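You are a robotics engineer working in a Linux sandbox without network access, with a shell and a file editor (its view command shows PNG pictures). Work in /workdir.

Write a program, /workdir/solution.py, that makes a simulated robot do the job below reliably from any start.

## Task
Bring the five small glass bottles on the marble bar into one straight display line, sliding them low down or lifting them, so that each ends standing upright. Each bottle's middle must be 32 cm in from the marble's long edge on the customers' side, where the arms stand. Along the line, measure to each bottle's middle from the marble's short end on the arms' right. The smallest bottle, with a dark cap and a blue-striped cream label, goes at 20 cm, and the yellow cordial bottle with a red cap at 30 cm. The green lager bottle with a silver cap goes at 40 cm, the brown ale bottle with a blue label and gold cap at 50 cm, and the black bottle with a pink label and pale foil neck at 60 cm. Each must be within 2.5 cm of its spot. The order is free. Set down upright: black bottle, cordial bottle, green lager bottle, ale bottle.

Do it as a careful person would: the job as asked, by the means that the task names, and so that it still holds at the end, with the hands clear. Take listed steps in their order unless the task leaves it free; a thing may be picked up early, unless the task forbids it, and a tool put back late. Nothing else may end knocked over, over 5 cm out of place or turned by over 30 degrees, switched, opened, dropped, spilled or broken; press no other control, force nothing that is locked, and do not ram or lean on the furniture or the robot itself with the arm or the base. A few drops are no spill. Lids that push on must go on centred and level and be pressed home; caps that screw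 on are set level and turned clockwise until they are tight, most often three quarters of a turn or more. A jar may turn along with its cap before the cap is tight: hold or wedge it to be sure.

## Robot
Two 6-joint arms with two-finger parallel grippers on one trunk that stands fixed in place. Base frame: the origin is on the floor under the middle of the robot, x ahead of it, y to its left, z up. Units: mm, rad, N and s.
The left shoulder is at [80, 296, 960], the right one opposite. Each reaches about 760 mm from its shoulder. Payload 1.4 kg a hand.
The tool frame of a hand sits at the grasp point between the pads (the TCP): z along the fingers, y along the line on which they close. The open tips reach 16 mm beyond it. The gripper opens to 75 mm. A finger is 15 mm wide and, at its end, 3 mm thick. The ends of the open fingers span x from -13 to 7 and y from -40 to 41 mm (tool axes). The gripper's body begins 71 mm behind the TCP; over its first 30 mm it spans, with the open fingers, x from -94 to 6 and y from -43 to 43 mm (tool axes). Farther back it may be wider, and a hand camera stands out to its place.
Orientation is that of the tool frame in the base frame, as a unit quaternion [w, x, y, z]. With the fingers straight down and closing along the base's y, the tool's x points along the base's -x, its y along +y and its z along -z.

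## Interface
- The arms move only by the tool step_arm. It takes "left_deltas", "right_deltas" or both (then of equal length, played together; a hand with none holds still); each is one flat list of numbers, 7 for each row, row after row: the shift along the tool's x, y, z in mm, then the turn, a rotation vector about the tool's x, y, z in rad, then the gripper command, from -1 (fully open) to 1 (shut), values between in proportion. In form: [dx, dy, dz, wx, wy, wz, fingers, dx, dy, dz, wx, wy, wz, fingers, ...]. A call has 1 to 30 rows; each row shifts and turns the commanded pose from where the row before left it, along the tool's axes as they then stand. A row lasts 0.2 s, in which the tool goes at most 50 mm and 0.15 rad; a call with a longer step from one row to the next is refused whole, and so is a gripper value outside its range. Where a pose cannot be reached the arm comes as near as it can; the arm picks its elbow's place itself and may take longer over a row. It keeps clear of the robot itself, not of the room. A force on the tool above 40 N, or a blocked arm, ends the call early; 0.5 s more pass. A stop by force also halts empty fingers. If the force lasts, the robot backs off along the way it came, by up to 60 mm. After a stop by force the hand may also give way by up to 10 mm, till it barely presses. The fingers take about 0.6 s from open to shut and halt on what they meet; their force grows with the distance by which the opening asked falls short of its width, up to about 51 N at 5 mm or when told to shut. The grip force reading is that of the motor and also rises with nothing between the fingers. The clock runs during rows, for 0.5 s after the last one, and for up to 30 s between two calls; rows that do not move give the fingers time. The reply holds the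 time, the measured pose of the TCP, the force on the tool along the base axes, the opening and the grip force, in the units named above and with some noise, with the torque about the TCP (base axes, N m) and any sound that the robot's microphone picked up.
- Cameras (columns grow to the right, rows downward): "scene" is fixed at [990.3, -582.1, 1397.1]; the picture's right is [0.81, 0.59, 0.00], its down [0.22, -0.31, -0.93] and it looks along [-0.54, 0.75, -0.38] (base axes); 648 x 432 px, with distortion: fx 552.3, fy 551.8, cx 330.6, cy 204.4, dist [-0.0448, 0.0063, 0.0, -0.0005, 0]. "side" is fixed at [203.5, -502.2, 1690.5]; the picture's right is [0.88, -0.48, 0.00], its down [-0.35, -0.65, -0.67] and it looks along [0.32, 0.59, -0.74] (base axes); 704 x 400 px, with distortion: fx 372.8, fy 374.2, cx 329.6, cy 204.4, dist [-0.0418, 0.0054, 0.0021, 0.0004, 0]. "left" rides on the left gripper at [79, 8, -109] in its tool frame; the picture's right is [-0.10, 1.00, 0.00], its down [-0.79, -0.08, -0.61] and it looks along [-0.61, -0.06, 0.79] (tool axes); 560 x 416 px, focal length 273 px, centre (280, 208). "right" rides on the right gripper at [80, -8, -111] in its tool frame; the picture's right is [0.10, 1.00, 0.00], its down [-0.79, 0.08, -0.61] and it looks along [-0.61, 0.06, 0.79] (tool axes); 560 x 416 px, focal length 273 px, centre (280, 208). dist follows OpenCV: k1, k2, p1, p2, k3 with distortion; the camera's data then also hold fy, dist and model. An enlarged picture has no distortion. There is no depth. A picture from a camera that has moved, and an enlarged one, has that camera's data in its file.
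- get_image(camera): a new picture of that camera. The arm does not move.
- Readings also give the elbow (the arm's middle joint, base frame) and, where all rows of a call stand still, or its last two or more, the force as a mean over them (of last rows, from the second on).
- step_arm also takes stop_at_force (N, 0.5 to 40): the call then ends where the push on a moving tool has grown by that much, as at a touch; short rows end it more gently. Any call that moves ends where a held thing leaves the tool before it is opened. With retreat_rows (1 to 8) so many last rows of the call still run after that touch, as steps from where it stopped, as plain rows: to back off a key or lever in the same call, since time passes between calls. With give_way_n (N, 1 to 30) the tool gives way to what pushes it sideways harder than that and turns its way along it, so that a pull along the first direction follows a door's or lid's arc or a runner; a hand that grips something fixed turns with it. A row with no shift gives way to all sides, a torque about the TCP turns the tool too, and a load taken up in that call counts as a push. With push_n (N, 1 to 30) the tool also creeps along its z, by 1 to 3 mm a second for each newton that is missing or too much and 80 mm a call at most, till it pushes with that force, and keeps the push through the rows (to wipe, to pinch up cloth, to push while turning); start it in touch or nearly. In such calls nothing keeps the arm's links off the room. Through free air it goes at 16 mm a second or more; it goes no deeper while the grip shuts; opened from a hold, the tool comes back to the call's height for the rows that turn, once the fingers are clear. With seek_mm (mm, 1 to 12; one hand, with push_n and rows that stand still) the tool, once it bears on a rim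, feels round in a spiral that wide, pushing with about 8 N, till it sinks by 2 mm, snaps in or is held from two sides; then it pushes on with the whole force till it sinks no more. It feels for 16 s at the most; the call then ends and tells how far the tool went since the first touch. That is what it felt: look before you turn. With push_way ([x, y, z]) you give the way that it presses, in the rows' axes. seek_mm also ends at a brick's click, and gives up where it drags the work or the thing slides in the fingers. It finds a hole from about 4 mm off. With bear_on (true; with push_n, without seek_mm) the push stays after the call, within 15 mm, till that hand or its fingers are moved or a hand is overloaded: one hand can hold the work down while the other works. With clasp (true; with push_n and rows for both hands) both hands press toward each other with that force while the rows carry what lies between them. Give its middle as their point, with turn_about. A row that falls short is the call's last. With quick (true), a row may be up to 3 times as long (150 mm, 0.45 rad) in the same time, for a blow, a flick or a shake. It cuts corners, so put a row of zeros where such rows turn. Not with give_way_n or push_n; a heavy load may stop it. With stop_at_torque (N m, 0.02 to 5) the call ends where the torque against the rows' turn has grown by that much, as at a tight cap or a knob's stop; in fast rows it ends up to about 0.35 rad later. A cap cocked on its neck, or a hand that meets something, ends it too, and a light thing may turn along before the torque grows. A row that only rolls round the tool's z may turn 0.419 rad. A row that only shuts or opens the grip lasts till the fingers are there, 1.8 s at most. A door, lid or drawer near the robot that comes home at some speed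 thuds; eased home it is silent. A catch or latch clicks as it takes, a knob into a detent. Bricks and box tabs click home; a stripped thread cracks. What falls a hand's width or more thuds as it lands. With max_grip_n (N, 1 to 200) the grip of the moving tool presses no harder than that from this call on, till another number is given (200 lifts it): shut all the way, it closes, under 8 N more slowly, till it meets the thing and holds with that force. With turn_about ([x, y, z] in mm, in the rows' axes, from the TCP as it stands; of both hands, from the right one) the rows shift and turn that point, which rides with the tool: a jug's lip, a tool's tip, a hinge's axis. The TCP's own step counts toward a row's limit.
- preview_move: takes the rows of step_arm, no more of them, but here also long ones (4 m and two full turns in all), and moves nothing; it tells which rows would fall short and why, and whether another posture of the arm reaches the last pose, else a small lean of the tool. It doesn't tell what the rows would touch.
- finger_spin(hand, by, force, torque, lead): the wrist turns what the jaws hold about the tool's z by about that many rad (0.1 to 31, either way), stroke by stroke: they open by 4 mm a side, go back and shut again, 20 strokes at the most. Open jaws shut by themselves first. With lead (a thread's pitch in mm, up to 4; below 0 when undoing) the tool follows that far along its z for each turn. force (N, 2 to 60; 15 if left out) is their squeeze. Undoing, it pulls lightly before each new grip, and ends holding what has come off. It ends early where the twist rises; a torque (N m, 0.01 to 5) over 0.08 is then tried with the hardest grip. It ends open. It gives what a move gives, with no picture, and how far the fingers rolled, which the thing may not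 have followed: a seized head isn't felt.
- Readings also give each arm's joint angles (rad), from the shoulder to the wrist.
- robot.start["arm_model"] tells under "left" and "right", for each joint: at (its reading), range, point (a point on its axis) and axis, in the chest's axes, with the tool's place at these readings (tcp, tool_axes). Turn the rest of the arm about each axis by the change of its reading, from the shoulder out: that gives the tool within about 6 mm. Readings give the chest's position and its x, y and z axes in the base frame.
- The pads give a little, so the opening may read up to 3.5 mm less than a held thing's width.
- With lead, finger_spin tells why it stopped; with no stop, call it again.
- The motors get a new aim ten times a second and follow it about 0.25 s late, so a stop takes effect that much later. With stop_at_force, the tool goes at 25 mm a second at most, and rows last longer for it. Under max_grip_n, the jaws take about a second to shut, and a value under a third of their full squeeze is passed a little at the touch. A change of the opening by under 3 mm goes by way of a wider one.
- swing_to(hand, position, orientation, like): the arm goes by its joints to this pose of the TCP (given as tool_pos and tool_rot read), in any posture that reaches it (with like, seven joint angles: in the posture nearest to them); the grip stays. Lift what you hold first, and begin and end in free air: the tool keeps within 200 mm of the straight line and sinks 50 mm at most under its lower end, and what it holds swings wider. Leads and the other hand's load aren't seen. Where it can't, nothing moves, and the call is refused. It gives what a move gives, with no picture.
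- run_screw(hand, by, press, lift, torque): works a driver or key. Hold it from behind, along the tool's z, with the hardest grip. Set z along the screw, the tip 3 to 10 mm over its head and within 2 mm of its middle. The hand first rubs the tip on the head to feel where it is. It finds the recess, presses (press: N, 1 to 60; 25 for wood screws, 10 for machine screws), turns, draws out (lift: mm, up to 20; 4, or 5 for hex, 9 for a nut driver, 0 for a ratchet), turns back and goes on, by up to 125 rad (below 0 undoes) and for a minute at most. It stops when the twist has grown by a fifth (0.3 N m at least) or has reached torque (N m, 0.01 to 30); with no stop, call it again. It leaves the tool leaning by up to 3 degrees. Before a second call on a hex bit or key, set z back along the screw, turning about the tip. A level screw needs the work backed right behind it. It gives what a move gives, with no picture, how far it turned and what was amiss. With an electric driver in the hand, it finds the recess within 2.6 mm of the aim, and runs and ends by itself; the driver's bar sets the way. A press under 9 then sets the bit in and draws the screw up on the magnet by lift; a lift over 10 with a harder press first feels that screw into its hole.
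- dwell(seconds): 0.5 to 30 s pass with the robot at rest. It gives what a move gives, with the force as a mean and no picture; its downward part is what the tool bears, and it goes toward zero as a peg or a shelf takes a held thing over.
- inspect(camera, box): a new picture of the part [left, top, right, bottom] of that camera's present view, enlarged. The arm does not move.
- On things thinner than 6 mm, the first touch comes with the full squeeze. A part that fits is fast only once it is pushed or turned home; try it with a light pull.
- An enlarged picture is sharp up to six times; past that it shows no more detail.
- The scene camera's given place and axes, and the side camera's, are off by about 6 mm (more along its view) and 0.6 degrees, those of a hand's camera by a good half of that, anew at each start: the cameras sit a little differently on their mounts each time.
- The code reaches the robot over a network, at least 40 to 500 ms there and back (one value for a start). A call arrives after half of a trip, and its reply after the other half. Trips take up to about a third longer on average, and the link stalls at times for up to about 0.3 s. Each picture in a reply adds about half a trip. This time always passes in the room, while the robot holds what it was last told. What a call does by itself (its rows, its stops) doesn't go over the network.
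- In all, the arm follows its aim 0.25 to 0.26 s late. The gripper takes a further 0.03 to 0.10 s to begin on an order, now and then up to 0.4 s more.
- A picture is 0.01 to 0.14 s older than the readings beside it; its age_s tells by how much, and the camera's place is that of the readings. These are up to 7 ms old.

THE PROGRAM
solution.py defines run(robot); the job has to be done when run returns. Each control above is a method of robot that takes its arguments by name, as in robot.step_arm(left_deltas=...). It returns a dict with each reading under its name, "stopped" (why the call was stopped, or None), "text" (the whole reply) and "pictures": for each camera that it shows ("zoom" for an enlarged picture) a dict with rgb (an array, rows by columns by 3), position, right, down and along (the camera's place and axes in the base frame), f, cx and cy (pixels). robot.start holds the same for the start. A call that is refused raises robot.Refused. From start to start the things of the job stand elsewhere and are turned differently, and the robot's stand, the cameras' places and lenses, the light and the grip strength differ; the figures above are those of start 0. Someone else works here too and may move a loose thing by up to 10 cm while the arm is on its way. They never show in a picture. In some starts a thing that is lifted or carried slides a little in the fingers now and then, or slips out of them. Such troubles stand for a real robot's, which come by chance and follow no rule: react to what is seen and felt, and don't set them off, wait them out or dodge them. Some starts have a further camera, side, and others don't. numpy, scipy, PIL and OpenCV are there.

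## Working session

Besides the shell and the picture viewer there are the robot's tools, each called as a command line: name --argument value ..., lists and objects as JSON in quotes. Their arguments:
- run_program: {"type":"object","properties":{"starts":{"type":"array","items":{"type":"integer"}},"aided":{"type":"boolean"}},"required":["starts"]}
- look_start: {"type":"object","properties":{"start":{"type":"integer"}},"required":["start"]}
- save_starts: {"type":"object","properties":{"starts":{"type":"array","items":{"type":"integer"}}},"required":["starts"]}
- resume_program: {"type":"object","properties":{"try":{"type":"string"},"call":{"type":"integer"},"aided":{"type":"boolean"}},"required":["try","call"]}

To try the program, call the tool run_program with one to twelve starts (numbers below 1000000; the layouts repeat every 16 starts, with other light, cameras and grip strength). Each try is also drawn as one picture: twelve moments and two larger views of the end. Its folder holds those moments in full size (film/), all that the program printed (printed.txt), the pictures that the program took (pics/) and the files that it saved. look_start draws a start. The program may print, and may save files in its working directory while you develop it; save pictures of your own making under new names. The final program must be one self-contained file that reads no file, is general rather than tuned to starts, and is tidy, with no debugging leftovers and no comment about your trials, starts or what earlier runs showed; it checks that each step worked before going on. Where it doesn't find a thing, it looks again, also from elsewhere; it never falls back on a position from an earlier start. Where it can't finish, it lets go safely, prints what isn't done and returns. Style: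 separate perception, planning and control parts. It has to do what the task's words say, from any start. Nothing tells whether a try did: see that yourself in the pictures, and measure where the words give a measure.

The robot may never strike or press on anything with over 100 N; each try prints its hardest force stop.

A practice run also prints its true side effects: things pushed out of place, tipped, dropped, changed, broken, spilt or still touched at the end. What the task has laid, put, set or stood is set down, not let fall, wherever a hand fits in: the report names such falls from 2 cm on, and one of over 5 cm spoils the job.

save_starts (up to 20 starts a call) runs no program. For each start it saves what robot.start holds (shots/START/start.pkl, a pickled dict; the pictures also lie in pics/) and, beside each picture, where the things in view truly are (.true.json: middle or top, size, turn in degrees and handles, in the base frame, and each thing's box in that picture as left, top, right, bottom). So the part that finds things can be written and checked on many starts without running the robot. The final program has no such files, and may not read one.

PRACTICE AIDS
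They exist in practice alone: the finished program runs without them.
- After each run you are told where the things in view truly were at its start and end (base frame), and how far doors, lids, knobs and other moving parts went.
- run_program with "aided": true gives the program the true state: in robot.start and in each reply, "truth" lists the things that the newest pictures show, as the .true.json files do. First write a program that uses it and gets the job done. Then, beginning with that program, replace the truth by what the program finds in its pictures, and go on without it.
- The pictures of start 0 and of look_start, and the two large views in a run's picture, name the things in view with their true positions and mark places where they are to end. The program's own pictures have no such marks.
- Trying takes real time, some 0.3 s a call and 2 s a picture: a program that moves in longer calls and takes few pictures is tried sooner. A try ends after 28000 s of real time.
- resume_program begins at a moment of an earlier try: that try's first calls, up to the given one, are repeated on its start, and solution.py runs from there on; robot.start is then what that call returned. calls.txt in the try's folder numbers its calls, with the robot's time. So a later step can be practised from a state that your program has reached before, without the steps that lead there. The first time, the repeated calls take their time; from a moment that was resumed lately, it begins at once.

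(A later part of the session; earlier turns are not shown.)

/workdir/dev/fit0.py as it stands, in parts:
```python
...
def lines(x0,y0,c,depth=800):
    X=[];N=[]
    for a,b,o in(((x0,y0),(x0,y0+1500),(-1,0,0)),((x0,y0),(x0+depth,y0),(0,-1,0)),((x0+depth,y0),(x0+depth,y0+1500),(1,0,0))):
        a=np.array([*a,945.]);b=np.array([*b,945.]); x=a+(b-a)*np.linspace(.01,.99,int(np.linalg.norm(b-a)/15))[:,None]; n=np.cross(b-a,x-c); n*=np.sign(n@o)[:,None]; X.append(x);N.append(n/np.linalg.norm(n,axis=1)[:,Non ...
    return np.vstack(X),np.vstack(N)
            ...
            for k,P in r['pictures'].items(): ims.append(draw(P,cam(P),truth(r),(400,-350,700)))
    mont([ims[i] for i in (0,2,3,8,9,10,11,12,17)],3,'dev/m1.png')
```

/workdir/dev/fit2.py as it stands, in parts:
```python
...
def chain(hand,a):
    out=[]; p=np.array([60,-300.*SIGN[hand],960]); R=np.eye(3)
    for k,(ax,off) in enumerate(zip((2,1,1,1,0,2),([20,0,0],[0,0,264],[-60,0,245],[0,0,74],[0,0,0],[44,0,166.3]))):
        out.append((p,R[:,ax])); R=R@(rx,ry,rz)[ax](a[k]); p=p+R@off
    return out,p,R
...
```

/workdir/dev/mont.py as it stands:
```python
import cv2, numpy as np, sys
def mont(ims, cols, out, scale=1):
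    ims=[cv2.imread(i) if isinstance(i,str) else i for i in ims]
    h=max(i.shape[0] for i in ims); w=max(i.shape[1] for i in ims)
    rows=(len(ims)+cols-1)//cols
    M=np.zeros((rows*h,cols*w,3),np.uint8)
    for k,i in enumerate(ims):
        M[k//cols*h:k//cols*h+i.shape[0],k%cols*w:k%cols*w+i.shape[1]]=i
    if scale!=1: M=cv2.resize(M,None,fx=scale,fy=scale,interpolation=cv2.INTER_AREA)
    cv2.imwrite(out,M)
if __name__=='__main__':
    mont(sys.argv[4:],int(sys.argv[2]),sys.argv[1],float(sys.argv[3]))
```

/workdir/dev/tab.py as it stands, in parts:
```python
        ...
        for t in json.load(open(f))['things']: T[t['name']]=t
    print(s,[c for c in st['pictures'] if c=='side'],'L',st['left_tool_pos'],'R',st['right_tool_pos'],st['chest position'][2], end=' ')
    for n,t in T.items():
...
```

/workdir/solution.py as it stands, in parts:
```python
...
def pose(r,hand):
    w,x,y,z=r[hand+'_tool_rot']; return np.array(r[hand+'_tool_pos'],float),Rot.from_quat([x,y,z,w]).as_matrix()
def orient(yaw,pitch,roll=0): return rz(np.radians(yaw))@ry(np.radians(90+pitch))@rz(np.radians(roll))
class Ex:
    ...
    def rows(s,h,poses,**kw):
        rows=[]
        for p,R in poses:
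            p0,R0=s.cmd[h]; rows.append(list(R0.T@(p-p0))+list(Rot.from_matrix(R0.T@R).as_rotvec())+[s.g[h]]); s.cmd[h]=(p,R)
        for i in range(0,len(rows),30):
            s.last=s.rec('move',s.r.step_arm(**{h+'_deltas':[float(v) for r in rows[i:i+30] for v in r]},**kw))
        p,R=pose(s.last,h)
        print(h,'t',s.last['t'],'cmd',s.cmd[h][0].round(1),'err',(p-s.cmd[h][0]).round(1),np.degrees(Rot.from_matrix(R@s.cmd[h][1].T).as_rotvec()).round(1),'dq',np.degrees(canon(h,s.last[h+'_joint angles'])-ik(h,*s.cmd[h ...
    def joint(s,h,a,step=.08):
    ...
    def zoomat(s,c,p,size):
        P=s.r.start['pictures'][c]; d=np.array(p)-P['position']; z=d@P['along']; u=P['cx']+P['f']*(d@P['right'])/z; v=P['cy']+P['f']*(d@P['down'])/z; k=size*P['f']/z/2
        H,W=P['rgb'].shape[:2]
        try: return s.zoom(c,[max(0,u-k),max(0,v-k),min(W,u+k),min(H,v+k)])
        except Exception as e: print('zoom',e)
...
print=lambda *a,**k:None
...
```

```bash
mkdir -p /workdir/src; cd /workdir; cat > src/00_head.py <<'E'
"""Line up five bottles on a marble bar with two light arms.

Perception fits one model (bar, bottles, camera poses, arm errors) to all pictures.
Planning picks the order, the arm and a clear, low path for each bottle.
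Control runs these moves step by step and checks each by sight and feel.
Lengths are in mm and angles in rad, in the base frame unless said otherwise.
"""
import heapq
import itertools
from dataclasses import dataclass

import cv2
import numpy as np
from scipy import ndimage
from scipy.linalg import block_diag
from scipy.spatial.transform import Rotation

# ======================================================================================
# The job and its things
# ======================================================================================

DEG = np.pi / 180
UP = np.array([0.0, 0.0, 1.0])

LINE_INSET = 320.0
TOLERANCE = 25.0
BAR_HEIGHT = 945.0
BAR_DEPTH = 700.0
BAR_THICKNESS = 30.0


@dataclass(frozen=True, eq=False)
class Bottle:
    """A bottle: its spot along the line, its (height, radius) profile and its looks.

    The colours of glass, label band and top are Gaussian mixtures with rows of
    (weight, three means, three spreads) over the features of `colour_features`.
    """
    name: str
    along: float
    profile: tuple
    label_band: tuple
    top_from: float
    colours: tuple

    @property
    def height(self):
        return self.profile[-1][0]

    @property
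    def radius(self):
        return self.profile[1][1]

    def radius_at(self, z):
        return np.interp(z, *zip(*self.profile))

    def part_at(self, z):
        """Index into `colours` for each height."""
        on_label = (z > self.label_band[0]) & (z < self.label_band[1])
        return np.where(z > self.top_from, 2, on_label.astype(int))


E
cat > dev/mkbottles.py <<'E'
import pickle,os
col=pickle.load(open('dev/colours.pkl','rb')) if os.path.exists('dev/colours.pkl') else None
B=[('small bottle',200,'((0, 22), (4, 24), (110, 24), (130, 17.5), (150, 15.3), (170, 14.8))',(7,113),128),
('cordial bottle',300,'((0, 25.5), (4, 28), (136, 28), (146, 25), (167, 16.5), (215, 14.8))',(16,139),175),
('lager bottle',400,'LONGNECK',(26,98),219),('ale bottle',500,'LONGNECK',(26,98),219),
('black bottle',600,'((0, 28.5), (4, 31), (112, 31), (132, 28.5), (176, 19.5), (234, 15), (250, 15.4))',(20,85),175)]
s='LONGNECK = ((0, 27.5), (4, 30), (122, 30), (133, 27), (159, 16), (219, 13), (221, 15), (228, 13))\nBOTTLES = (\n'
for i,(n,a,p,l,t) in enumerate(B):
    s+=f'    Bottle(\n        "{n}", along={a}, label_band={l}, top_from={t},\n        profile={p},\n        colours=(\n'
    for k in range(3):
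        rows=col[i][k] if col else [[1,0,0,0,1,1,1]]
        s+='            ['+',\n             '.join('('+', '.join(f'{v:.2f}'.replace('-0.00','0.00') for v in r)+')' for r in rows)+'],\n'
    s+='        )),\n'
s+=')\n\n'
open('src/05_bottles.py','w').write(s)
E
cat > src/10_geom.py <<'E'
# ======================================================================================
# Geometry of the robot
# ======================================================================================

HANDS = ("left", "right")
JOINT_AXES = (2, 1, 1, 1, 0, 2)
LINKS = np.array([(20, 0, 0), (0, 0, 264), (-60, 0, 245), (0, 0, 74), (0, 0, 0), (44, 0, 166.3)])
UPPER_ARM = LINKS[1, 2]
FOREARM = np.linalg.norm(LINKS[2])
ELBOW_STRAIGHT = np.arctan2(-LINKS[2, 0], LINKS[2, 2])
FULL_OPENING = 75.0


def mirrored(points):
    """The points of one finger, followed by those of the other."""
    points = np.array(points, float)
    other = points.copy()
    other[:, 1] *= -1
    return np.vstack([points, other])


FINGER_HULL = np.array([(6, 37, 16), (6, 41, 16), (-4, 37, 16), (6, 67, -55), (6, 67, -72),
                        (6, 38, -72), (-94, 67, -58), (-94, 37, -58)], float)
PALM_HULL = np.array(list(itertools.product((6, -94), (-45, 45), (-60, -100))), float)
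# Balls (x, y, z, radius) that cover the robot, by link; link 6 is the tool.
ARM_BALLS = {
    1: np.array([(0, 0, z, 40) for z in (60, 110, 160, 210)], float),
    2: np.array([(0, 0, 0, 50), (-50, 0, 45, 48)]
                + [(-60, 0, z, 37) for z in (90, 130, 170, 210)], float),
    3: np.array([(0, 0, 0, 44), (-35, 0, 30, 40), (-65, 0, 74, 44)], float),
    6: np.array([(-44, 0, z, 33) for z in (-105, -130, -155, -180)]
                + [(x, 0, -121, 16) for x in (5, 30, 55)] + [(84, 0, -120, 24)], float),
}
OPEN_JAWS = np.vstack([
    mirrored([(4, 39, 15, 1.5), (4, 39.5, 2, 2), (-14, 39.5, 2, 2), (3, 41, -12, 3.5),
              (-24, 41, -12, 3.5), (0, 45, -27, 6), (-34, 45, -29, 6), (-2, 51, -42, 8),
              (-46, 51, -45, 8), (0, 61, -57, 6), (0, 62, -68, 6), (-30, 61, -62, 8),
              (-60, 61, -62, 8), (-88, 61, -62, 8), (0, 38, -86, 8), (-88, 38, -86, 8)]),
    [(x, y, -68, 8) for x in (-2, -45, -88) for y in (-40, -20, 0, 20, 40)]])


def unit(v):
    return v / np.linalg.norm(v, axis=-1, keepdims=True)


def turn(axis, angle):
    """Rotation matrices about a coordinate axis, for any array of angles."""
    angle = np.asarray(angle, float)
    i, j = (axis + 1) % 3, (axis + 2) % 3
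    rot = np.zeros(angle.shape + (3, 3))
    rot[..., axis, axis] = 1
    rot[..., i, i] = rot[..., j, j] = np.cos(angle)
    rot[..., j, i] = np.sin(angle)
    rot[..., i, j] = -np.sin(angle)
    return rot


def from_rotvec(vector):
    return Rotation.from_rotvec(vector).as_matrix()


def to_rotvec(rot):
    return Rotation.from_matrix(rot).as_rotvec()


def heading(yaw):
    return turn(2, yaw)[..., 0]


def link_frames(base, joints):
    """(origin, rotation) of the six links and of the tool."""
    joints = np.asarray(joints, float)
    origin, rot, frames = np.broadcast_to(base, joints.shape[:-1] + (3,)), np.eye(3), []
    for k, (axis, link) in enumerate(zip(JOINT_AXES, LINKS)):
        rot = rot @ turn(axis, joints[..., k])
        frames.append((origin, rot))
        origin = origin + rot @ link
    return frames + [(origin, rot)]


def solve_joints(base, position, rot):
    """Joint angles for tool poses; the elbow comes out straight where a pose is too far."""
    wrist = position - rot @ LINKS[5] - base
    swing = np.arctan2(wrist[..., 1], wrist[..., 0])
    local = turn(2, -swing) @ rot
    lean = np.arctan2(local[..., 0, 2], local[..., 2, 2]) % (2 * np.pi)
    out = np.hypot(wrist[..., 0], wrist[..., 1]) - LINKS[0, 0] - LINKS[3, 2] * np.sin(lean)
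    up = wrist[..., 2] - LINKS[3, 2] * np.cos(lean)
    cosine = (out ** 2 + up ** 2 - UPPER_ARM ** 2 - FOREARM ** 2) / (2 * UPPER_ARM * FOREARM)
    bend = np.arccos(np.clip(cosine, -1, 1))
    shoulder = np.arctan2(out, up) - np.arctan2(FOREARM * np.sin(bend),
                                                UPPER_ARM + FOREARM * np.cos(bend))
    elbow = bend + ELBOW_STRAIGHT
    return np.stack([swing, shoulder, elbow, lean - shoulder - elbow,
                     -np.arcsin(np.clip(local[..., 1, 2], -1, 1)),
                     np.arctan2(local[..., 1, 0], local[..., 1, 1])], -1)


def arm_balls(frames, jaws=True):
    """Centres and radii of the balls that cover an arm, with or without its open jaws."""
    groups = list(ARM_BALLS.items()) + ([(6, OPEN_JAWS)] if jaws else [])
    centres = [frames[k][0][..., None, :] + balls[:, :3] @ np.swapaxes(frames[k][1], -1, -2)
               for k, balls in groups]
    return np.concatenate(centres, -2), np.concatenate([balls[:, 3] for _, balls in groups])


class ArmModel:
    """An arm as its motors read it. Joint angles are signed alike for both arms."""

    def __init__(self, hand, start):
        model = start["arm_model"][hand]
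        self.hand = hand
        self.inward = 1.0 if hand == "right" else -1.0
        self.base = np.array([*model["point"][0][:2], model["point"][1][2]])
        self.base += np.round(start["chest position"])
        ends = np.array([self.from_reading(end) for end in np.transpose(model["range"])])
        self.low, self.high = ends.min(0), ends.max(0)
        position, rot = self.pose(self.from_reading(model["at"]))
        eye, axes = picture_pose(start["pictures"][hand])
        self.mount = rot.T @ (eye - position), rot.T @ axes

    def from_reading(self, angles):
        return self.sided([*np.take(angles, (0, 1, 3, 4)), angles[5] - np.pi / 2, angles[6]])

    def sided(self, joints):
        """A posture of the right arm, mirrored if this is the left one."""
        return np.array(joints, float) * (self.inward, 1, 1, 1, self.inward, self.inward)

    def pose(self, joints):
        return link_frames(self.base, joints)[6]

    def joints_in_reply(self, reply):
        rot = Rotation.from_quat(np.roll(reply[self.hand + "_tool_rot"], -1)).as_matrix()
        return solve_joints(self.base, np.array(reply[self.hand + "_tool_pos"], float), rot)

    def joints_in_picture(self, picture):
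        eye, axes = picture_pose(picture)
        rot = axes @ self.mount[1].T
        return solve_joints(self.base, eye - rot @ self.mount[0], rot)


def picture_pose(picture):
    axes = np.stack([picture["right"], picture["down"], picture["along"]], 1)
    return np.array(picture["position"], float), Rotation.from_matrix(axes).as_matrix()


E
cat > src/20_percept.py <<'E'
# ======================================================================================
# Perception
# ======================================================================================

# Edges of the open jaws that a hand camera sees against the room: two ends, outward side.
JAW_EDGES = (((-6, 37.5, 12), (-24, 37.5, -9), -1), ((-24, 37.5, -9), (-48, 40, -36), -1),
             ((6, 40.3, 12), (6, 43, -8), 1), ((6, 46.5, -18), (6, 63, -50), 1))
GRID_STEP = 6.0
CANDIDATES = 10
FOUND_SCORE = 0.5
STAY_BONUS = 0.4


class World:
    """A Gaussian belief about the bar, the bottles and the errors of cameras and arms."""

    def __init__(self, start):
        self.arms = {hand: ArmModel(hand, start) for hand in HANDS}
        self.fixed_cameras = [name for name in start["pictures"] if name not in HANDS]
        # For each block of unknowns: its spread at first, and its drift between looks.
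        blocks = {"bar": ([100, 100, 3, 1 * DEG], [0.1, 0.1, 0, 0])}
        for bottle in BOTTLES:
            blocks[bottle] = [100, 100], [2, 2]
        for name in self.fixed_cameras:
            blocks[name] = [7] * 3 + [0.6 * DEG] * 3, [0.2] * 3 + [0.01 * DEG] * 3
        for hand in HANDS:
            blocks[hand, "offset"] = np.array([0.5, 0.4, 0.5, 2, 2, 2]) * DEG, [0.06 * DEG] * 6
            blocks[hand, "sag"] = [0.5 * DEG] * 3, [0.03 * DEG] * 3
            blocks[hand, "base"] = [5] * 3, [0.6] * 3
            blocks[hand, "mount"] = [3] * 3 + [0.4 * DEG] * 3, [0.05] * 3 + [0.01 * DEG] * 3
        ends = np.cumsum([len(spread) for spread, _ in blocks.values()])
        self.index = {key: slice(end - len(blocks[key][0]), end) for key, end in zip(blocks, ends)}
        self.mean = np.zeros(ends[-1])
        self.cov = np.diag(np.concatenate([spread for spread, _ in blocks.values()]) ** 2)
        self.drift = np.diag(np.concatenate([drift for _, drift in blocks.values()]) ** 2)
        self["bar"][2] = BAR_HEIGHT
        self.bar_found = False
        self.standing = []

    def __getitem__(self, key):
        return self.mean[self.index[key]]

    def put(self, bottle, place, spread):
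        """Forget what was known of a bottle and take it to stand about here."""
        block = self.index[bottle]
        self.mean[block] = place[:2]
        self.cov[block, :] = self.cov[:, block] = 0
        self.cov[block, block] = np.eye(2) * spread ** 2
        self.standing = [b for b in BOTTLES if b is bottle or b in self.standing]

    @property
    def top(self):
        return self["bar"][2]

    def from_bar(self, points):
        """From (inward, along, up), measured from the bar's near right corner."""
        return self["bar"][:3] + np.asarray(points, float) @ turn(2, self["bar"][3]).T

    def to_bar(self, points):
        return (points - self["bar"][:3]) @ turn(2, self["bar"][3])

    def foot(self, bottle):
        return np.array([*self[bottle], self.top])

    def spot(self, bottle):
        return self.from_bar([LINE_INSET, bottle.along, 0])

    def miss(self, bottle):
        return np.linalg.norm(self.foot(bottle) - self.spot(bottle))

    def base(self, hand):
        return self.arms[hand].base + self[hand, "base"]

    @staticmethod
    def levers(joints):
        """How far the hand hangs out beyond each of the three lifting joints, in half metres."""
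        angles = np.cumsum(joints[..., 1:4], -1) - (0, ELBOW_STRAIGHT, 0)
        spans = np.sin(angles) * (UPPER_ARM, FOREARM, 120)
        return np.cumsum(spans[..., ::-1], -1)[..., ::-1] / 500

    def joint_error(self, hand, joints):
        error = np.zeros(np.shape(joints)) + self[hand, "offset"]
        error[..., 1:4] += self[hand, "sag"] * self.levers(joints)
        return error

    def true_joints(self, hand, read):
        return read + self.joint_error(hand, read)

    def read_joints(self, hand, true):
        return true - self.joint_error(hand, true)

    def frames(self, hand, read):
        return link_frames(self.base(hand), self.true_joints(hand, read))


class View:
    """One picture, with the camera's pose as the world's belief has it."""

    def __init__(self, world, name, picture, postures):
        self.world, self.name = world, name
        self.postures = dict(postures)
        if name in HANDS:
            self.postures[name] = world.arms[name].joints_in_picture(picture)
        self.given = picture_pose(picture)
        self.focal = np.array([picture["f"], picture.get("fy", picture["f"])], float)
        self.centre = np.array([picture["cx"], picture["cy"]], float) - 0.5
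        self.dist = np.array(picture.get("dist", np.zeros(5)), float)
        self.rgb = cv2.GaussianBlur(np.asarray(picture["rgb"], np.float32), (0, 0), 0.7)
        self.tone = np.sqrt(self.rgb + 4)
        self.wobble = np.zeros(6)
        self.follow_world()
        self.mask_robot()
        self.lines = self.find_lines()

    def follow_world(self):
        """Set eye and axes, and their derivatives by the world's and this view's unknowns."""
        world = self.world
        self.slope = np.zeros((6, len(world.mean)))
        if self.name in HANDS:
            hand, read = self.name, self.postures[self.name]
            frames = world.frames(hand, read)
            position, rot = self.tool = frames[6]
            mount, error = world.arms[hand].mount, world[hand, "mount"]
            eye = position + rot @ (mount[0] + error[:3])
            axes = rot @ from_rotvec(error[3:]) @ mount[1]
            screws = np.array([np.r_[np.cross(r[:, axis], eye - origin), r[:, axis]]
                               for (origin, r), axis in zip(frames, JOINT_AXES)]).T
            self.slope[:, world.index[hand, "offset"]] = screws
            self.slope[:, world.index[hand, "sag"]] = screws[:, 1:4] * world.levers(read)
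            self.slope[:3, world.index[hand, "base"]] = np.eye(3)
            self.slope[:, world.index[hand, "mount"]] = block_diag(rot, rot)
            self.play = np.array([1.0] * 3 + [0.15 * DEG] * 3)
        else:
            error = world[self.name]
            eye, axes = self.given[0] + error[:3], from_rotvec(error[3:]) @ self.given[1]
            self.tool = eye, axes
            self.slope[:, world.index[self.name]] = np.eye(6)
            self.play = np.array([0.7] * 3 + [0.04 * DEG] * 3)
        shift, twist = np.split(self.wobble * self.play, 2)
        twist = from_rotvec(twist)
        self.eye, self.axes = eye + shift, twist @ axes
        self.tool = self.eye + twist @ (self.tool[0] - eye), twist @ self.tool[1]

    def project(self, points):
        """Pixels and depths of points."""
        local = (points - self.eye) @ self.axes
        depth = local[..., 2]
        flat = local[..., :2] / np.maximum(depth, 1)[..., None]
        if self.dist.any():
            k1, k2, p1, p2 = self.dist[:4]
            x, y = np.clip(flat[..., 0], -2, 2), np.clip(flat[..., 1], -2, 2)
            r2 = x * x + y * y
            gain = 1 + r2 * (k1 + k2 * r2) + 2 * (p1 * y + p2 * x)
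            flat = np.stack([x * gain + p2 * r2, y * gain + p1 * r2], -1)
        return np.clip(flat * self.focal + self.centre, -9e3, 9e3).astype(np.float32), depth

    @staticmethod
    def sample(image, pixels, mode=cv2.INTER_LINEAR):
        values = cv2.remap(image, pixels.reshape(-1, pixels.shape[-2], 2), None, mode)
        return values.reshape(pixels.shape[:-1] + image.shape[2:])

    def mask_robot(self):
        """Note for each pixel how far one can see before the robot is in the way."""
        shapes = []
        for hand, read in self.postures.items():
            frames = self.world.frames(hand, read)
            position, rot = frames[6]
            for hull in (FINGER_HULL, FINGER_HULL * (1, -1, 1), PALM_HULL):
                pixels, depth = self.project(position + hull @ rot.T)
                if depth.min() > 10:
                    shapes.append((depth.min(), pixels))
            if hand != self.name:
                ring = heading(np.linspace(0, 2 * np.pi, 12, endpoint=False)) @ self.axes.T
                for centre, radius in zip(*arm_balls(frames, jaws=False)):
                    pixels, depth = self.project(centre + radius * ring)
                    if depth[0] > 2 * radius:
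                        shapes.append((depth[0], pixels))
        free = np.full(self.rgb.shape[:2], 1e5, np.float32)
        for depth, pixels in sorted(shapes, key=lambda shape: -shape[0]):
            cv2.fillConvexPoly(free, cv2.convexHull(pixels.astype(np.int32)), float(depth))
        free[[0, -1]] = free[:, [0, -1]] = 0
        self.free_depth = cv2.erode(free, np.ones((7, 7)))

    def sees(self, pixels, depth):
        return (depth > 30) & (depth < self.sample(self.free_depth, pixels, cv2.INTER_NEAREST))

    def find_lines(self):
        """Straight edges: normal of the plane through each, ray to its middle, length."""
        grey = np.uint8(255 * (self.rgb.mean(2) / 255) ** 0.6)
        found = cv2.createLineSegmentDetector(0, 1.0).detect(grey)[0]
        ends = np.zeros((0, 2, 2)) if found is None else found.reshape(-1, 2, 2).astype(float)
        length = np.linalg.norm(ends[:, 0] - ends[:, 1], axis=1)
        column, row = np.clip(ends.mean(1), 0, np.array(grey.shape[::-1]) - 1).astype(int).T
        keep = (length > 18) & (self.free_depth[row, column] > 1e4)
        if not keep.any():
            return np.zeros((0, 3)), np.zeros((0, 3)), np.zeros(0)
        flat = (ends[keep] - self.centre) / self.focal
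        flat = cv2.undistortPoints(flat.reshape(-1, 1, 2), np.eye(3), self.dist).reshape(-1, 2, 2)
        rays = unit(np.dstack([flat, np.ones(flat.shape[:2])]))
        return unit(np.cross(rays[:, 0], rays[:, 1])), unit(rays.sum(1)), length[keep]

    def line_misfit(self, axes):
        """Angle of each line against each room axis, for camera axes given in the room."""
        normals, rays, _ = self.lines
        return np.abs(axes @ normals.T) / np.sqrt(1.02 - (axes @ rays.T) ** 2)

    def squareness(self, axes):
        """Length of the lines that run with the room's axes."""
        return np.exp(-0.5 * (self.line_misfit(axes).min(-2) / 0.018) ** 2) @ self.lines[2]

    def edge_offsets(self, points, normals, window):
        """Along each normal: pixels to the best edge within the window, its weight, mm a pixel."""
        shift = self.project(points + normals)[0] - self.project(points)[0]
        scale = 1 / np.maximum(np.linalg.norm(shift, axis=1), 1e-3)
        steps = np.arange(-window - 1, window + 1.1, 0.5)
        probes = points[:, None] + normals[:, None] * (scale[:, None] * steps)[..., None]
        tones = self.sample(self.tone, self.project(probes)[0])
        contrast = np.linalg.norm(tones[:, 2:] - tones[:, :-2], axis=2)
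        before, here, after = contrast[:, :-2], contrast[:, 1:-1], contrast[:, 2:]
        inside = (tones[:, :-4, 0] > 1.9) & (tones[:, 4:, 0] > 1.9)
        peaks = here * (inside & (here >= before) & (here >= after))
        best = (np.sqrt(peaks) * np.exp(-0.5 * (steps[2:-2] / window) ** 2)).argmax(1)
        at = np.arange(len(points)), best
        curve = np.minimum(before[at] - 2 * here[at] + after[at], -1e-6)
        offset = steps[2:-2][best] + np.clip(0.25 * (before[at] - after[at]) / curve, -0.25, 0.25)
        return offset, np.clip(peaks[at] - 0.2, 0, 1) ** 2, scale


def bottle_outline(bottle, feet, eye, spacing):
    """Points and normals of a bottle's silhouette as seen from an eye, for each foot."""
    feet = np.asarray(feet)[..., None, :]
    to_eye = eye - feet
    front = unit(to_eye * (1, 1, 0))
    side = np.cross(UP, front)
    z = np.tile(np.arange(7, bottle.height - 3, spacing), 2)
    way = np.repeat([1, -1], len(z) // 2)
    radius = bottle.radius_at(z)
    flare = (bottle.radius_at(z + 3) - bottle.radius_at(z - 3)) / 6
    cos = (radius + flare * (to_eye[..., 2] - z)) / np.linalg.norm(to_eye[..., :2], axis=-1)
    cos = np.clip(cos, -0.7, 0.7)
    out = cos[..., None] * front + (way * np.sqrt(1 - cos ** 2))[..., None] * side
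    points = [feet + radius[:, None] * out + z[:, None] * UP]
    normals = [out - flare[:, None] * UP]
    from_above = np.where(to_eye[..., 2:] > bottle.height, -1, 1)
    for level, rim, facing, vertical in ((1, bottle.radius - 1.5, 1, -1),
                                         (bottle.height, bottle.profile[-1][1], from_above, 1)):
        angles = np.linspace(-1.1, 1.1, 2 + int(2.2 * rim / spacing))[:, None]
        out = facing * np.cos(angles) * front + np.sin(angles) * side
        points.append(feet + rim * out + level * UP)
        normal = np.cross(np.cross(UP, out), points[-1] - eye)
        normals.append(normal * np.sign((normal * (out + vertical * UP)).sum(-1, keepdims=True)))
    return np.concatenate(points, -2), unit(np.concatenate(normals, -2))


def bottle_face(bottle, feet, eye):
    """Points spread over the side of a bottle that faces an eye, and their heights."""
    feet = np.asarray(feet)[..., None, :]
    front = unit((eye - feet) * (1, 1, 0))
    z, across = np.array([(z, across) for z in np.linspace(4, bottle.height - 4, 15)
                          for across in (-0.65, 0, 0.65)]).T
    out = np.sqrt(1 - across ** 2)[:, None] * front + across[:, None] * np.cross(UP, front)
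    return feet + bottle.radius_at(z)[:, None] * out + z[:, None] * UP, z


def hidden_by(bottle, foot, eye, points, margin=0.0):
    """Which points lie behind a standing bottle, as seen from an eye."""
    rays = points - eye
    run = np.linalg.norm(rays[..., :2], axis=-1) + 1e-6
    nearest = rays[..., :2] @ (foot - eye)[:2] / run
    hidden = np.zeros(run.shape, bool)
    for ahead in (-0.8, 0, 0.45):
        share = (nearest + ahead * bottle.radius) / run
        x, y, z = np.moveaxis(eye + share[..., None] * rays - foot, -1, 0)
        hidden |= ((share > 0) & (share < 1) & (z > -margin) & (z < bottle.height + margin)
                   & (np.hypot(x, y) < bottle.radius_at(z) + margin))
    return hidden


def straight_edge(first, last, outward, eye, spacing):
    """Points and silhouette normals along a straight edge."""
    count = max(2, int(np.linalg.norm(last - first) / spacing))
    points = first + (last - first) * ((np.arange(count) + 0.5) / count)[:, None]
    normals = unit(np.cross(last - first, points - eye))
    return points, normals * np.where(normals @ outward < 0, -1, 1)[:, None]


def line_terms(world, view, slack):
    """Residuals that ask the picture's straight edges to run with the room's axes."""
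    normals, rays, length = view.lines
    room = turn(2, world["bar"][3])
    axis = room.T[view.line_misfit(room.T @ view.axes).argmin(0)]
    normals, rays = normals @ view.axes.T, rays @ view.axes.T
    sigma = np.hypot(0.003, 1.5 / length ** 1.5 + 0.12 / length)
    sigma *= np.sqrt(1.02 - (rays * axis).sum(1) ** 2)
    residual = (normals * axis).sum(1) / sigma
    by_camera = np.hstack([0 * axis, np.cross(normals, axis)]) / sigma[:, None]
    by_world = by_camera @ view.slope
    by_world[:, world.index["bar"].stop - 1] -= by_camera[:, 5]
    yield residual, by_world, by_camera * view.play, np.full(len(length), 0.4), 1.5 * slack


def outline_terms(world, view, window):
    """Residuals, in pixels, between the model's outlines and the picture's edges."""
    outlines = [(b, *bottle_outline(b, world.foot(b), view.eye, 6)) for b in world.standing]
    if world.bar_found:
        corners = world.from_bar([(0, 1300, 0), (0, 0, 0), (BAR_DEPTH, 0, 0), (BAR_DEPTH, 900, 0)])
        outlines += [("bar", *straight_edge(a, b, np.cross(b - a, UP), view.eye, 15))
                     for a, b in zip(corners, corners[1:])]
    for thing, points, normals in outlines:
        seen = view.sees(*view.project(points))
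        for other in world.standing:
            if other is not thing:
                seen &= ~hidden_by(other, world.foot(other), view.eye, points, 4)
        if not seen.any():
            continue
        points, normals = points[seen], normals[seen]
        near = np.median(view.focal[0] / view.project(points)[1])
        reach = window * max(1, round(near))
        residual, weight, scale = view.edge_offsets(points, normals, reach)
        normals = normals / scale[:, None]
        by_camera = np.hstack([normals, np.cross(points - view.eye, normals)])
        by_world = by_camera @ view.slope
        by_bar = by_world[:, world.index["bar"]]
        by_world[:, world.index[thing]][:, :2] -= normals[:, :2]
        by_bar[:, 2] -= normals[:, 2]
        if thing == "bar":
            by_bar[:, 3] -= np.cross(points - world["bar"][:3], normals)[:, 2]
        yield residual, by_world, by_camera * view.play, 0.3 * weight, 0.5 * reach


def jaw_terms(world, view, window):
    """Residuals that tie a hand camera to the open jaws in its own picture."""
    if view.name not in HANDS:
        return
    position, rot = view.tool
    edges = [straight_edge(position + rot @ (flip * np.array(a)),
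                           position + rot @ (flip * np.array(b)),
                           rot[:, 1] * flip[1] * side, view.eye, 3)
             for a, b, side in JAW_EDGES for flip in np.array([(1, 1, 1), (1, -1, 1)])]
    points, normals = map(np.vstack, zip(*edges))
    residual, weight, scale = view.edge_offsets(points, normals, window)
    by_camera = np.hstack([normals, np.cross(points - view.eye, normals)]) / scale[:, None]
    by_world = np.zeros((len(points), len(world.mean)))
    mount = world.index[view.name, "mount"]
    by_world[:, mount] = by_camera @ view.slope[:, mount]
    yield residual, by_world, 0 * by_camera, 0.03 * weight, 0.5 * window


def fit(world, views, prior, windows):
    """Move the belief from its prior to agree with the views; returns the new covariance."""
    size = len(prior)
    certainty = block_diag(np.linalg.inv(world.cov), np.eye(6 * len(views)))
    for window in windows:
        rows = []
        for k, view in enumerate(views):
            for residual, by_world, by_view, weight, spread in itertools.chain(
                    line_terms(world, view, max(1, window / 3)),
                    outline_terms(world, view, window), jaw_terms(world, view, window)):
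                slope = np.zeros((len(residual), len(certainty)))
                slope[:, :size], slope[:, size + 6 * k:size + 6 * k + 6] = by_world, by_view
                rows.append((residual, slope, weight, np.full(len(residual), spread)))
        residual, slope, weight, spread = map(np.concatenate, zip(*rows))
        pull = certainty @ np.concatenate([world.mean - prior] + [v.wobble for v in views])
        step = np.zeros(len(certainty))
        for slack in (2, 1.4, 1):
            trust = weight / (1 + ((residual + slope @ step) / (slack * spread)) ** 2) ** 2
            normal = slope.T @ (slope * trust[:, None]) + certainty
            step = -np.linalg.solve(normal, slope.T @ (trust * residual) + pull)
        world.mean += step[:size]
        for view, change in zip(views, step[size:].reshape(-1, 6)):
            view.wobble += change
            view.follow_world()
    for view in views:
        view.mask_robot()
    return np.linalg.inv(normal)[:size, :size]


def square_up(world, views):
    """Find roughly how the room is turned, and how far each wrist is off its readings."""
    yaws = np.arange(-30, 30.1, 0.5) * DEG
    score = sum(v.squareness(turn(2, -yaws) @ v.axes) for v in views if v.name not in HANDS)
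    world["bar"][3] = yaws[np.argmax((score + 1) * np.exp(-np.abs(yaws)))]
    room = turn(2, world["bar"][3])
    offsets = np.zeros((15 ** 3, 6))
    offsets[:, 3:] = np.array(list(itertools.product(range(-7, 8), repeat=3))) * DEG
    for hand in HANDS:
        arm = world.arms[hand]
        score = sum(v.squareness(room.T @ arm.pose(v.postures[hand] + offsets)[1] @ arm.mount[1])
                    for v in views if v.name == hand)
        likely = np.exp(-5 * (offsets ** 2).sum(1))
        world[hand, "offset"][:] = offsets[np.argmax((score + 1) * likely)]
    for view in views:
        view.follow_world()


def find_rim(world, views, inward, places, stretch):
    """Where across `inward` the bright slab begins, and how well that is seen."""
    along = np.cross(UP, inward)
    points = places[:, None, None] * inward + stretch[:, None] * along + world.top * UP
    total = np.zeros(len(places))
    for view in views:
        grey, score = np.log(view.rgb.mean(2) + 10), 0
        facing = places > view.eye @ inward
        for drop, share in ((0, 1.0), (BAR_THICKNESS, 0.5 * facing)):
            pixels, depth = view.project(points - drop * UP)
            across = view.project(points - drop * UP + inward)[0] - pixels
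            across = 2.5 * unit(across + np.float32(1e-6))
            inner, outer = view.sample(grey, pixels + across), view.sample(grey, pixels - across)
            bright = np.clip(2 * (inner - np.percentile(grey, 90)) + (3 if drop else 1.7), 0, 1)
            step = np.clip((inner - outer) / 0.25, -1, 1) * bright * view.sees(pixels, depth)
            score = score + share * step.mean(1)
        total += ndimage.gaussian_filter1d(ndimage.maximum_filter1d(score, 9), 3)
    return places[total.argmax()], total.max()


def find_bar(world, views):
    """Place the bar's near right corner from its long edge and its short end."""
    inward, along, _ = turn(2, world["bar"][3]).T
    edge, edge_score = find_rim(world, views, inward, np.arange(180.0, 620, 2),
                                np.arange(-400.0, 700, 12))
    end, end_score = find_rim(world, views, along, np.arange(-900.0, 200, 2),
                              -edge - np.arange(10.0, BAR_DEPTH, 10))
    world["bar"][:2] = (edge * inward + end * along)[:2]
    world.bar_found = min(edge_score, end_score) > 0.6
    trace("bar", edge, edge_score, end, end_score)


def colour_features(world, view):
    """Brightness and two hues on a log scale, against the colour of the marble."""
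    patch = np.stack(np.meshgrid(np.arange(20, 690, 20), np.arange(20, 950, 20), 0), -1)
    pixels, depth = view.project(world.from_bar(patch.reshape(-1, 3)))
    marble = view.sample(view.rgb, pixels)[view.sees(pixels, depth)]
    if len(marble) < 30:
        marble = view.rgb[view.rgb.sum(2) >= np.percentile(view.rgb.sum(2), 95)]
    marble = marble[np.argsort(marble.sum(1))[len(marble) // 2:len(marble) * 9 // 10]].mean(0)
    red, green, blue = np.moveaxis(np.log(view.rgb / (marble + 1) + 0.04), 2, 0)
    return np.dstack([(red + green + blue) / 3, red - green, green - blue])


class Evidence:
    """What one view says for or against a bottle standing at a place."""

    def __init__(self, world, view):
        self.view = view
        low, size = np.array([-3.3, -1.8, -1.0]), np.array([0.12, 0.05, 0.05])
        shape = np.array([34, 72, 56])
        cells = np.clip((colour_features(world, view) - low) // size, 0, shape - 1).astype(int)
        cells = np.ravel_multi_index(np.moveaxis(cells, 2, 0), shape)
        count = np.bincount(cells[view.free_depth > 1e4], minlength=shape.prod()).reshape(shape)
        usual = ndimage.gaussian_filter(count / (count.sum() + 1) / size.prod(), 1.0) + 0.01
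        levels = np.ix_(*[low[k] + size[k] * (np.arange(shape[k]) + 0.5) for k in range(3)])
        self.odds = {}
        for bottle in BOTTLES:
            ratios = np.stack([self.density(part, levels) / usual for part in bottle.colours], -1)
            table = np.log(0.15 + np.minimum(ratios, 15)).astype(np.float32)
            self.odds[bottle] = table.reshape(-1, 3)[cells]

    @staticmethod
    def density(mixture, levels):
        total = 0
        for weight, *row in mixture:
            for level, mean, spread in zip(levels, row[:3], row[3:]):
                weight = weight * np.exp(-0.5 * ((level - mean) / spread) ** 2) / (2.507 * spread)
            total = total + weight
        return total

    def votes(self, bottle, feet):
        """Points on a bottle at each of the feet, and what each adds to its score."""
        view, odds = self.view, self.odds[bottle]
        face, heights = bottle_face(bottle, feet, view.eye)
        pixels, depth = view.project(face)
        colour = view.sample(odds, pixels)[..., np.arange(len(heights)), bottle.part_at(heights)]
        colour *= view.sees(pixels, depth) / len(heights)
        rim, normals = bottle_outline(bottle, feet, view.eye, 14)
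        pixels, depth = view.project(rim)
        across = view.project(rim + 4 * normals)[0] - pixels
        step = view.sample(view.tone, pixels + across) - view.sample(view.tone, pixels - across)
        contrast = np.minimum(np.linalg.norm(step, axis=-1) / 2.5, 1) - 0.4
        beyond = np.maximum(view.sample(odds, pixels + 1.5 * across)[..., 0], 0)
        edge = (1.5 * contrast - 0.5 * beyond) * view.sees(pixels, depth) / rim.shape[-2]
        return np.concatenate([face, rim], -2), np.concatenate([colour, edge], -1)


def candidates(world, evidence, bottle, blur):
    """Likely feet of a bottle, and for each view the foot close by that suits it best."""
    grid = np.meshgrid(np.arange(15, 520, GRID_STEP), np.arange(12, 950, GRID_STEP), 0)
    feet = world.from_bar(np.concatenate(grid, -1))
    maps = [e.votes(bottle, feet)[1].sum(-1) for e in evidence]
    reach = np.arange(-2 * blur, 2 * blur + 1)
    penalty = 0.06 * (reach[:, None] ** 2 + reach ** 2) / max(blur, 1) ** 2
    total = sum(ndimage.grey_dilation(m, structure=-penalty, mode="nearest") for m in maps)
    peaks = np.argwhere(total == ndimage.maximum_filter(total, 7))
    peaks = peaks[np.argsort(-total[tuple(peaks.T)])[:CANDIDATES]]
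    per_view = []
    for score in maps:
        padded = np.pad(score, 2 * blur, constant_values=-9)
        best = [(padded[i:i + len(reach), j:j + len(reach)] - penalty).argmax() for i, j in peaks]
        cells = peaks + reach[np.transpose(np.unravel_index(best, penalty.shape))]
        per_view.append(feet[tuple(cells.T)])
    return feet[tuple(peaks.T)], np.array(per_view)


def find_bottles(world, views, blur):
    """The set of places that explains the views best: {bottle: (foot, score, stayed)}."""
    evidence = [Evidence(world, view) for view in views]
    places, shifted, votes, scores = [], [], [], []
    for bottle in BOTTLES:
        feet, per_view = candidates(world, evidence, bottle, blur)
        bonus = np.zeros(len(feet))
        if bottle in world.standing:
            apart = np.linalg.norm(feet - world.foot(bottle), axis=1) > GRID_STEP
            feet = np.insert(feet[apart], 0, world.foot(bottle), 0)
            per_view = np.insert(per_view[:, apart], 0, world.foot(bottle), 1)
            bonus = np.insert(bonus[apart], 0, STAY_BONUS)
        places.append(feet)
        shifted.append(per_view)
        votes.append([e.votes(bottle, f) for e, f in zip(evidence, per_view)])
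        scores.append(bonus + sum(vote.sum(-1) for _, vote in votes[-1]))
    choice = np.ix_(*[range(len(feet)) for feet in places])
    shares = [score[axis] for score, axis in zip(scores, choice)]
    for i, j in itertools.permutations(range(len(BOTTLES)), 2):
        gaps = np.linalg.norm(places[i][:, None] - places[j], axis=2)
        loss = 50.0 * (gaps < BOTTLES[i].radius + BOTTLES[j].radius - 12)
        for view, (points, vote), feet in zip(views, votes[i], shifted[j]):
            for k, foot in enumerate(feet):
                loss[:, k] += (vote * hidden_by(BOTTLES[j], foot, view.eye, points)).sum(1)
        shares[i] = shares[i] - loss[choice[i], choice[j]]
    total = sum(shares)
    best = np.unravel_index(total.argmax(), total.shape)
    trace("found", total, best, places, shares)
    return {bottle: (places[i][best[i]], shares[i][best], bottle in world.standing and not best[i])
            for i, bottle in enumerate(BOTTLES)}


def understand(world, views):
    """Bring the belief up to date with new views."""
    first = not world.bar_found
    world.cov += world.drift
    prior = world.mean.copy()
    if first:
        square_up(world, views)
        prior[world.index["bar"]] = world["bar"]
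        fit(world, views, prior, (12, 8, 5, 3))
        find_bar(world, views)
        if not world.bar_found:
            world.mean = prior
            return
        prior[world.index["bar"]][:2] = world["bar"][:2]
        fit(world, views, prior, (10, 6, 4, 3))
    for bottle, (foot, score, stayed) in find_bottles(world, views, blur=int(first)).items():
        if score < FOUND_SCORE:
            world.standing = [b for b in world.standing if b is not bottle]
        elif not stayed:
            world.put(bottle, foot, 8)
            prior[world.index[bottle]] = world[bottle]
    world.cov = fit(world, views, prior, (5, 4, 3, 2, 2))


E
cat > dev/build.sh <<'E'
#!/bin/bash
# usage: build.sh [final]
cd /workdir
if [ "$1" = final ]; then cat src/[0-8]*.py | grep -v '^ *trace(' > solution.py; else cat src/[0-9]*.py > solution.py; fi
cat src/[0-9]*.py > dev/sol.py
E
chmod +x dev/build.sh
cat > src/90_debug.py <<'E'


TRACE = []
def trace(*a):
    TRACE.append(a)
E
cat > dev/common.py <<'E'
import os; os.environ['OMP_NUM_THREADS']='1'; os.environ['OPENBLAS_NUM_THREADS']='1'
import sys,glob,pickle,time; sys.path.insert(0,'/workdir/dev')
import sol
from sol import *
from mont import mont
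cv2.setNumThreads(1)
np.set_printoptions(linewidth=200,suppress=True,precision=2)
MARB={0:(400,-450),1:(400,-350),2:(400,-350),3:(400,-350),4:(450,-200),5:(400,-450),6:(400,-350),7:(450,-400),8:(300,-550),9:(300,-250),10:(400,-400),11:(400,-450),12:(300,-450),13:(300,-550),14:(450,-200),15:(400,-350)}
NAMES=dict(zip(('dash','cordial','beer','ale','sparkling'),BOTTLES))
def truth(r): return {NAMES[t['name'].split()[1]]:np.array([*t['centre'][:2],945.]) for t in r['truth'] if 'centre' in t and 'sealed' in t['name']}
import json
def load_survey(d):
    """old exploration logs -> (seed, start, [(name,picture,postures)], truth)"""
    s=int(d.split('start')[1]); st=pickle.load(open(f'/workdir/shots/{s}/start.pkl','rb')); w=World(st); out=[]
    for t,c,r in pickle.load(open(d+'/log.pkl','rb')):
        if t=='move': post={h:w.arms[h].joints_in_reply(r) for h in HANDS}
        for k,P in r['pictures'].items(): out.append((k,P,post)); T=truth(r)
    return s,st,out,T
SURV=[d for d in sorted(glob.glob('/workdir/runs/00[56]_*')) if not d.endswith('start24')]
def draw(w,v,sc=1):
    im=cv2.resize((255*(v.rgb[...,::-1]/255)**.75).astype(np.uint8),None,fx=sc,fy=sc,interpolation=cv2.INTER_CUBIC)
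    O=[bottle_outline(b,w.foot(b),v.eye,8)[0] for b in w.standing]
    c=w.from_bar([(0,1300,0),(0,0,0),(700,0,0),(700,900,0)]); O+=[straight_edge(a,b,UP,v.eye,15)[0] for a,b in zip(c,c[1:])]; O.append(O[-3]-BAR_THICKNESS*UP)
    X=np.vstack(O); u,z=v.project(X); u=u[v.sees(u,z)]
    if v.name in HANDS:
        p,R=v.tool; u=np.vstack([u]+[v.project(straight_edge(p+R@(f*a),p+R@(f*b),UP,v.eye,3)[0])[0] for a,b,_ in JAW_EDGES for f in np.array([(1,1,1),(1,-1,1)])])
    for x in u: cv2.circle(im,tuple(int(round(a)) for a in (x+.5)*sc-.5),1 if sc>1 else 0,(0,255,0),-1)
    return im[::-1,::-1] if v.name in HANDS else im
E
cat > dev/calib.py <<'E'
from common import *
def calibrated(d):
    s,st,pics,T=load_survey(d); w=World(st); V=[View(w,*p) for p in pics]; prior=w.mean.copy()
    square_up(w,V); yaw=w['bar'][3]; prior[w.index['bar']]=w['bar']; fit(w,V,prior,(12,8,5,3)); find_bar(w,V); tb=sol.TRACE[-1]
    prior[:2]=w['bar'][:2]; fit(w,V,prior,(10,6,4,3))
    for b in BOTTLES: w.put(b,w.from_bar(T[b]-[*MARB[s%16],945]),8); prior[w.index[b]]=w[b]
    w.cov=fit(w,V,prior,(6,5,4,3,2,2))
    err=np.array([w.to_bar(w.foot(b))-(T[b]-[*MARB[s%16],945]) for b in BOTTLES])[:,:2]
    print(s,round(yaw/DEG,1),np.array(tb[1:])-[MARB[s%16][0],0,MARB[s%16][1],0],(w['bar']-[*MARB[s%16],945,0])/[1,1,1,DEG],err.mean(0),err.std(0),w['left','mount'][:3],w['right','mount'][:3],flush=True)
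    return w,V
if __name__=='__main__':
    S=[[[] for k in range(3)] for b in BOTTLES]; J=[]
    for d in SURV:
        w,V=calibrated(d)
        if d.endswith('33'): mont([draw(w,V[i],2) for i in (0,8)],2,'dev/m1.png')
        for v in V:
            F=colour_features(w,v).astype(np.float32)
            for r,_,_,wt,_ in jaw_terms(w,v,5): J.append((v.name,r,wt))
            for i,b in enumerate(BOTTLES):
                X,z=bottle_face(b,w.foot(b),v.eye); u,dd=v.project(X); ok=v.sees(u,dd)
                for o in BOTTLES:
                    if o is not b: ok&=~hidden_by(o,w.foot(o),v.eye,X,3)
                f=v.sample(F,u)
                for k in range(3): S[i][k]+=list(f[ok&(b.part_at(z)==k)])*(1 if v.name in HANDS else 4)
    pickle.dump((S,J),open('dev/samples.pkl','wb'))
    for h in HANDS: print(np.nanmedian([np.where(wt>.01,r,np.nan) for n,r,wt in J if n==h],0).round(1))
E
python3 dev/mkbottles.py; dev/build.sh
```

```text
(no output)
```

save_starts --starts '[20,21,22,23,25,26,27,28,29,30,31,32,33,35,36,38,39,40,41,43]'

```text
shots/20: start.pkl, pics/000_scene.true.json, pics/000_right.true.json, pics/000_left.true.json, pics/000_side.true.json
shots/21: start.pkl, pics/000_scene.true.json, pics/000_right.true.json, pics/000_left.true.json, pics/000_side.true.json
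shots/22: start.pkl, pics/000_scene.true.json, pics/000_right.true.json, pics/000_left.true.json, pics/000_side.true.json
shots/23: start.pkl, pics/000_scene.true.json, pics/000_right.true.json, pics/000_left.true.json, pics/000_side.true.json
shots/25: start.pkl, pics/000_scene.true.json, pics/000_right.true.json, pics/000_left.true.json, pics/000_side.true.json
shots/26: start.pkl, pics/000_scene.true.json, pics/000_right.true.json, pics/000_left.true.json, pics/000_side.true.json
shots/27: start.pkl, pics/000_scene.true.json, pics/000_right.true.json, pics/000_left.true.json, pics/000_side.true.json
shots/28: start.pkl, pics/000_scene.true.json, pics/000_right.true.json, pics/000_left.true.json, pics/000_side.true.json
shots/29: start.pkl, pics/000_scene.true.json, pics/000_right.true.json, pics/000_left.true.json, pics/000_side.true.json
shots/30: start.pkl, pics/000_scene.true.json, pics/000_right.true.json, pics/000_left.true.json, pics/000_side.true.json
shots/31: start.pkl, pics/000_scene.true.json, pics/000_right.true.json, pics/000_left.true.json, pics/000_side.true.json
shots/32: start.pkl, pics/000_scene.true.json, pics/000_right.true.json, pics/000_left.true.json, pics/000_side.true.json
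shots/33: start.pkl, pics/000_scene.true.json, pics/000_right.true.json, pics/000_left.true.json, pics/000_side.true.json
shots/35: start.pkl, pics/000_scene.true.json, pics/000_right.true.json, pics/000_left.true.json, pics/000_side.true.json
shots/36: start.pkl, pics/000_scene.true.json, pics/000_right.true.json, pics/000_left.true.json, pics/000_side.true.json
shots/38: start.pkl, pics/000_scene.true.json, pics/000_right.true.json, pics/000_left.true.json, pics/000_side.true.json
shots/39: start.pkl, pics/000_scene.true.json, pics/000_right.true.json, pics/000_left.true.json, pics/000_side.true.json
shots/40: start.pkl, pics/000_scene.true.json, pics/000_right.true.json, pics/000_left.true.json, pics/000_side.true.json
shots/41: start.pkl, pics/000_scene.true.json, pics/000_right.true.json, pics/000_left.true.json, pics/000_side.true.json
shots/43: start.pkl, pics/000_scene.true.json, pics/000_right.true.json, pics/000_left.true.json, pics/000_side.true.json
```

save_starts --starts '[44,45,46]'

```text
shots/44: start.pkl, pics/000_scene.true.json, pics/000_right.true.json, pics/000_left.true.json, pics/000_side.true.json
shots/45: start.pkl, pics/000_scene.true.json, pics/000_right.true.json, pics/000_left.true.json, pics/000_side.true.json
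shots/46: start.pkl, pics/000_scene.true.json, pics/000_right.true.json, pics/000_left.true.json, pics/000_side.true.json
```

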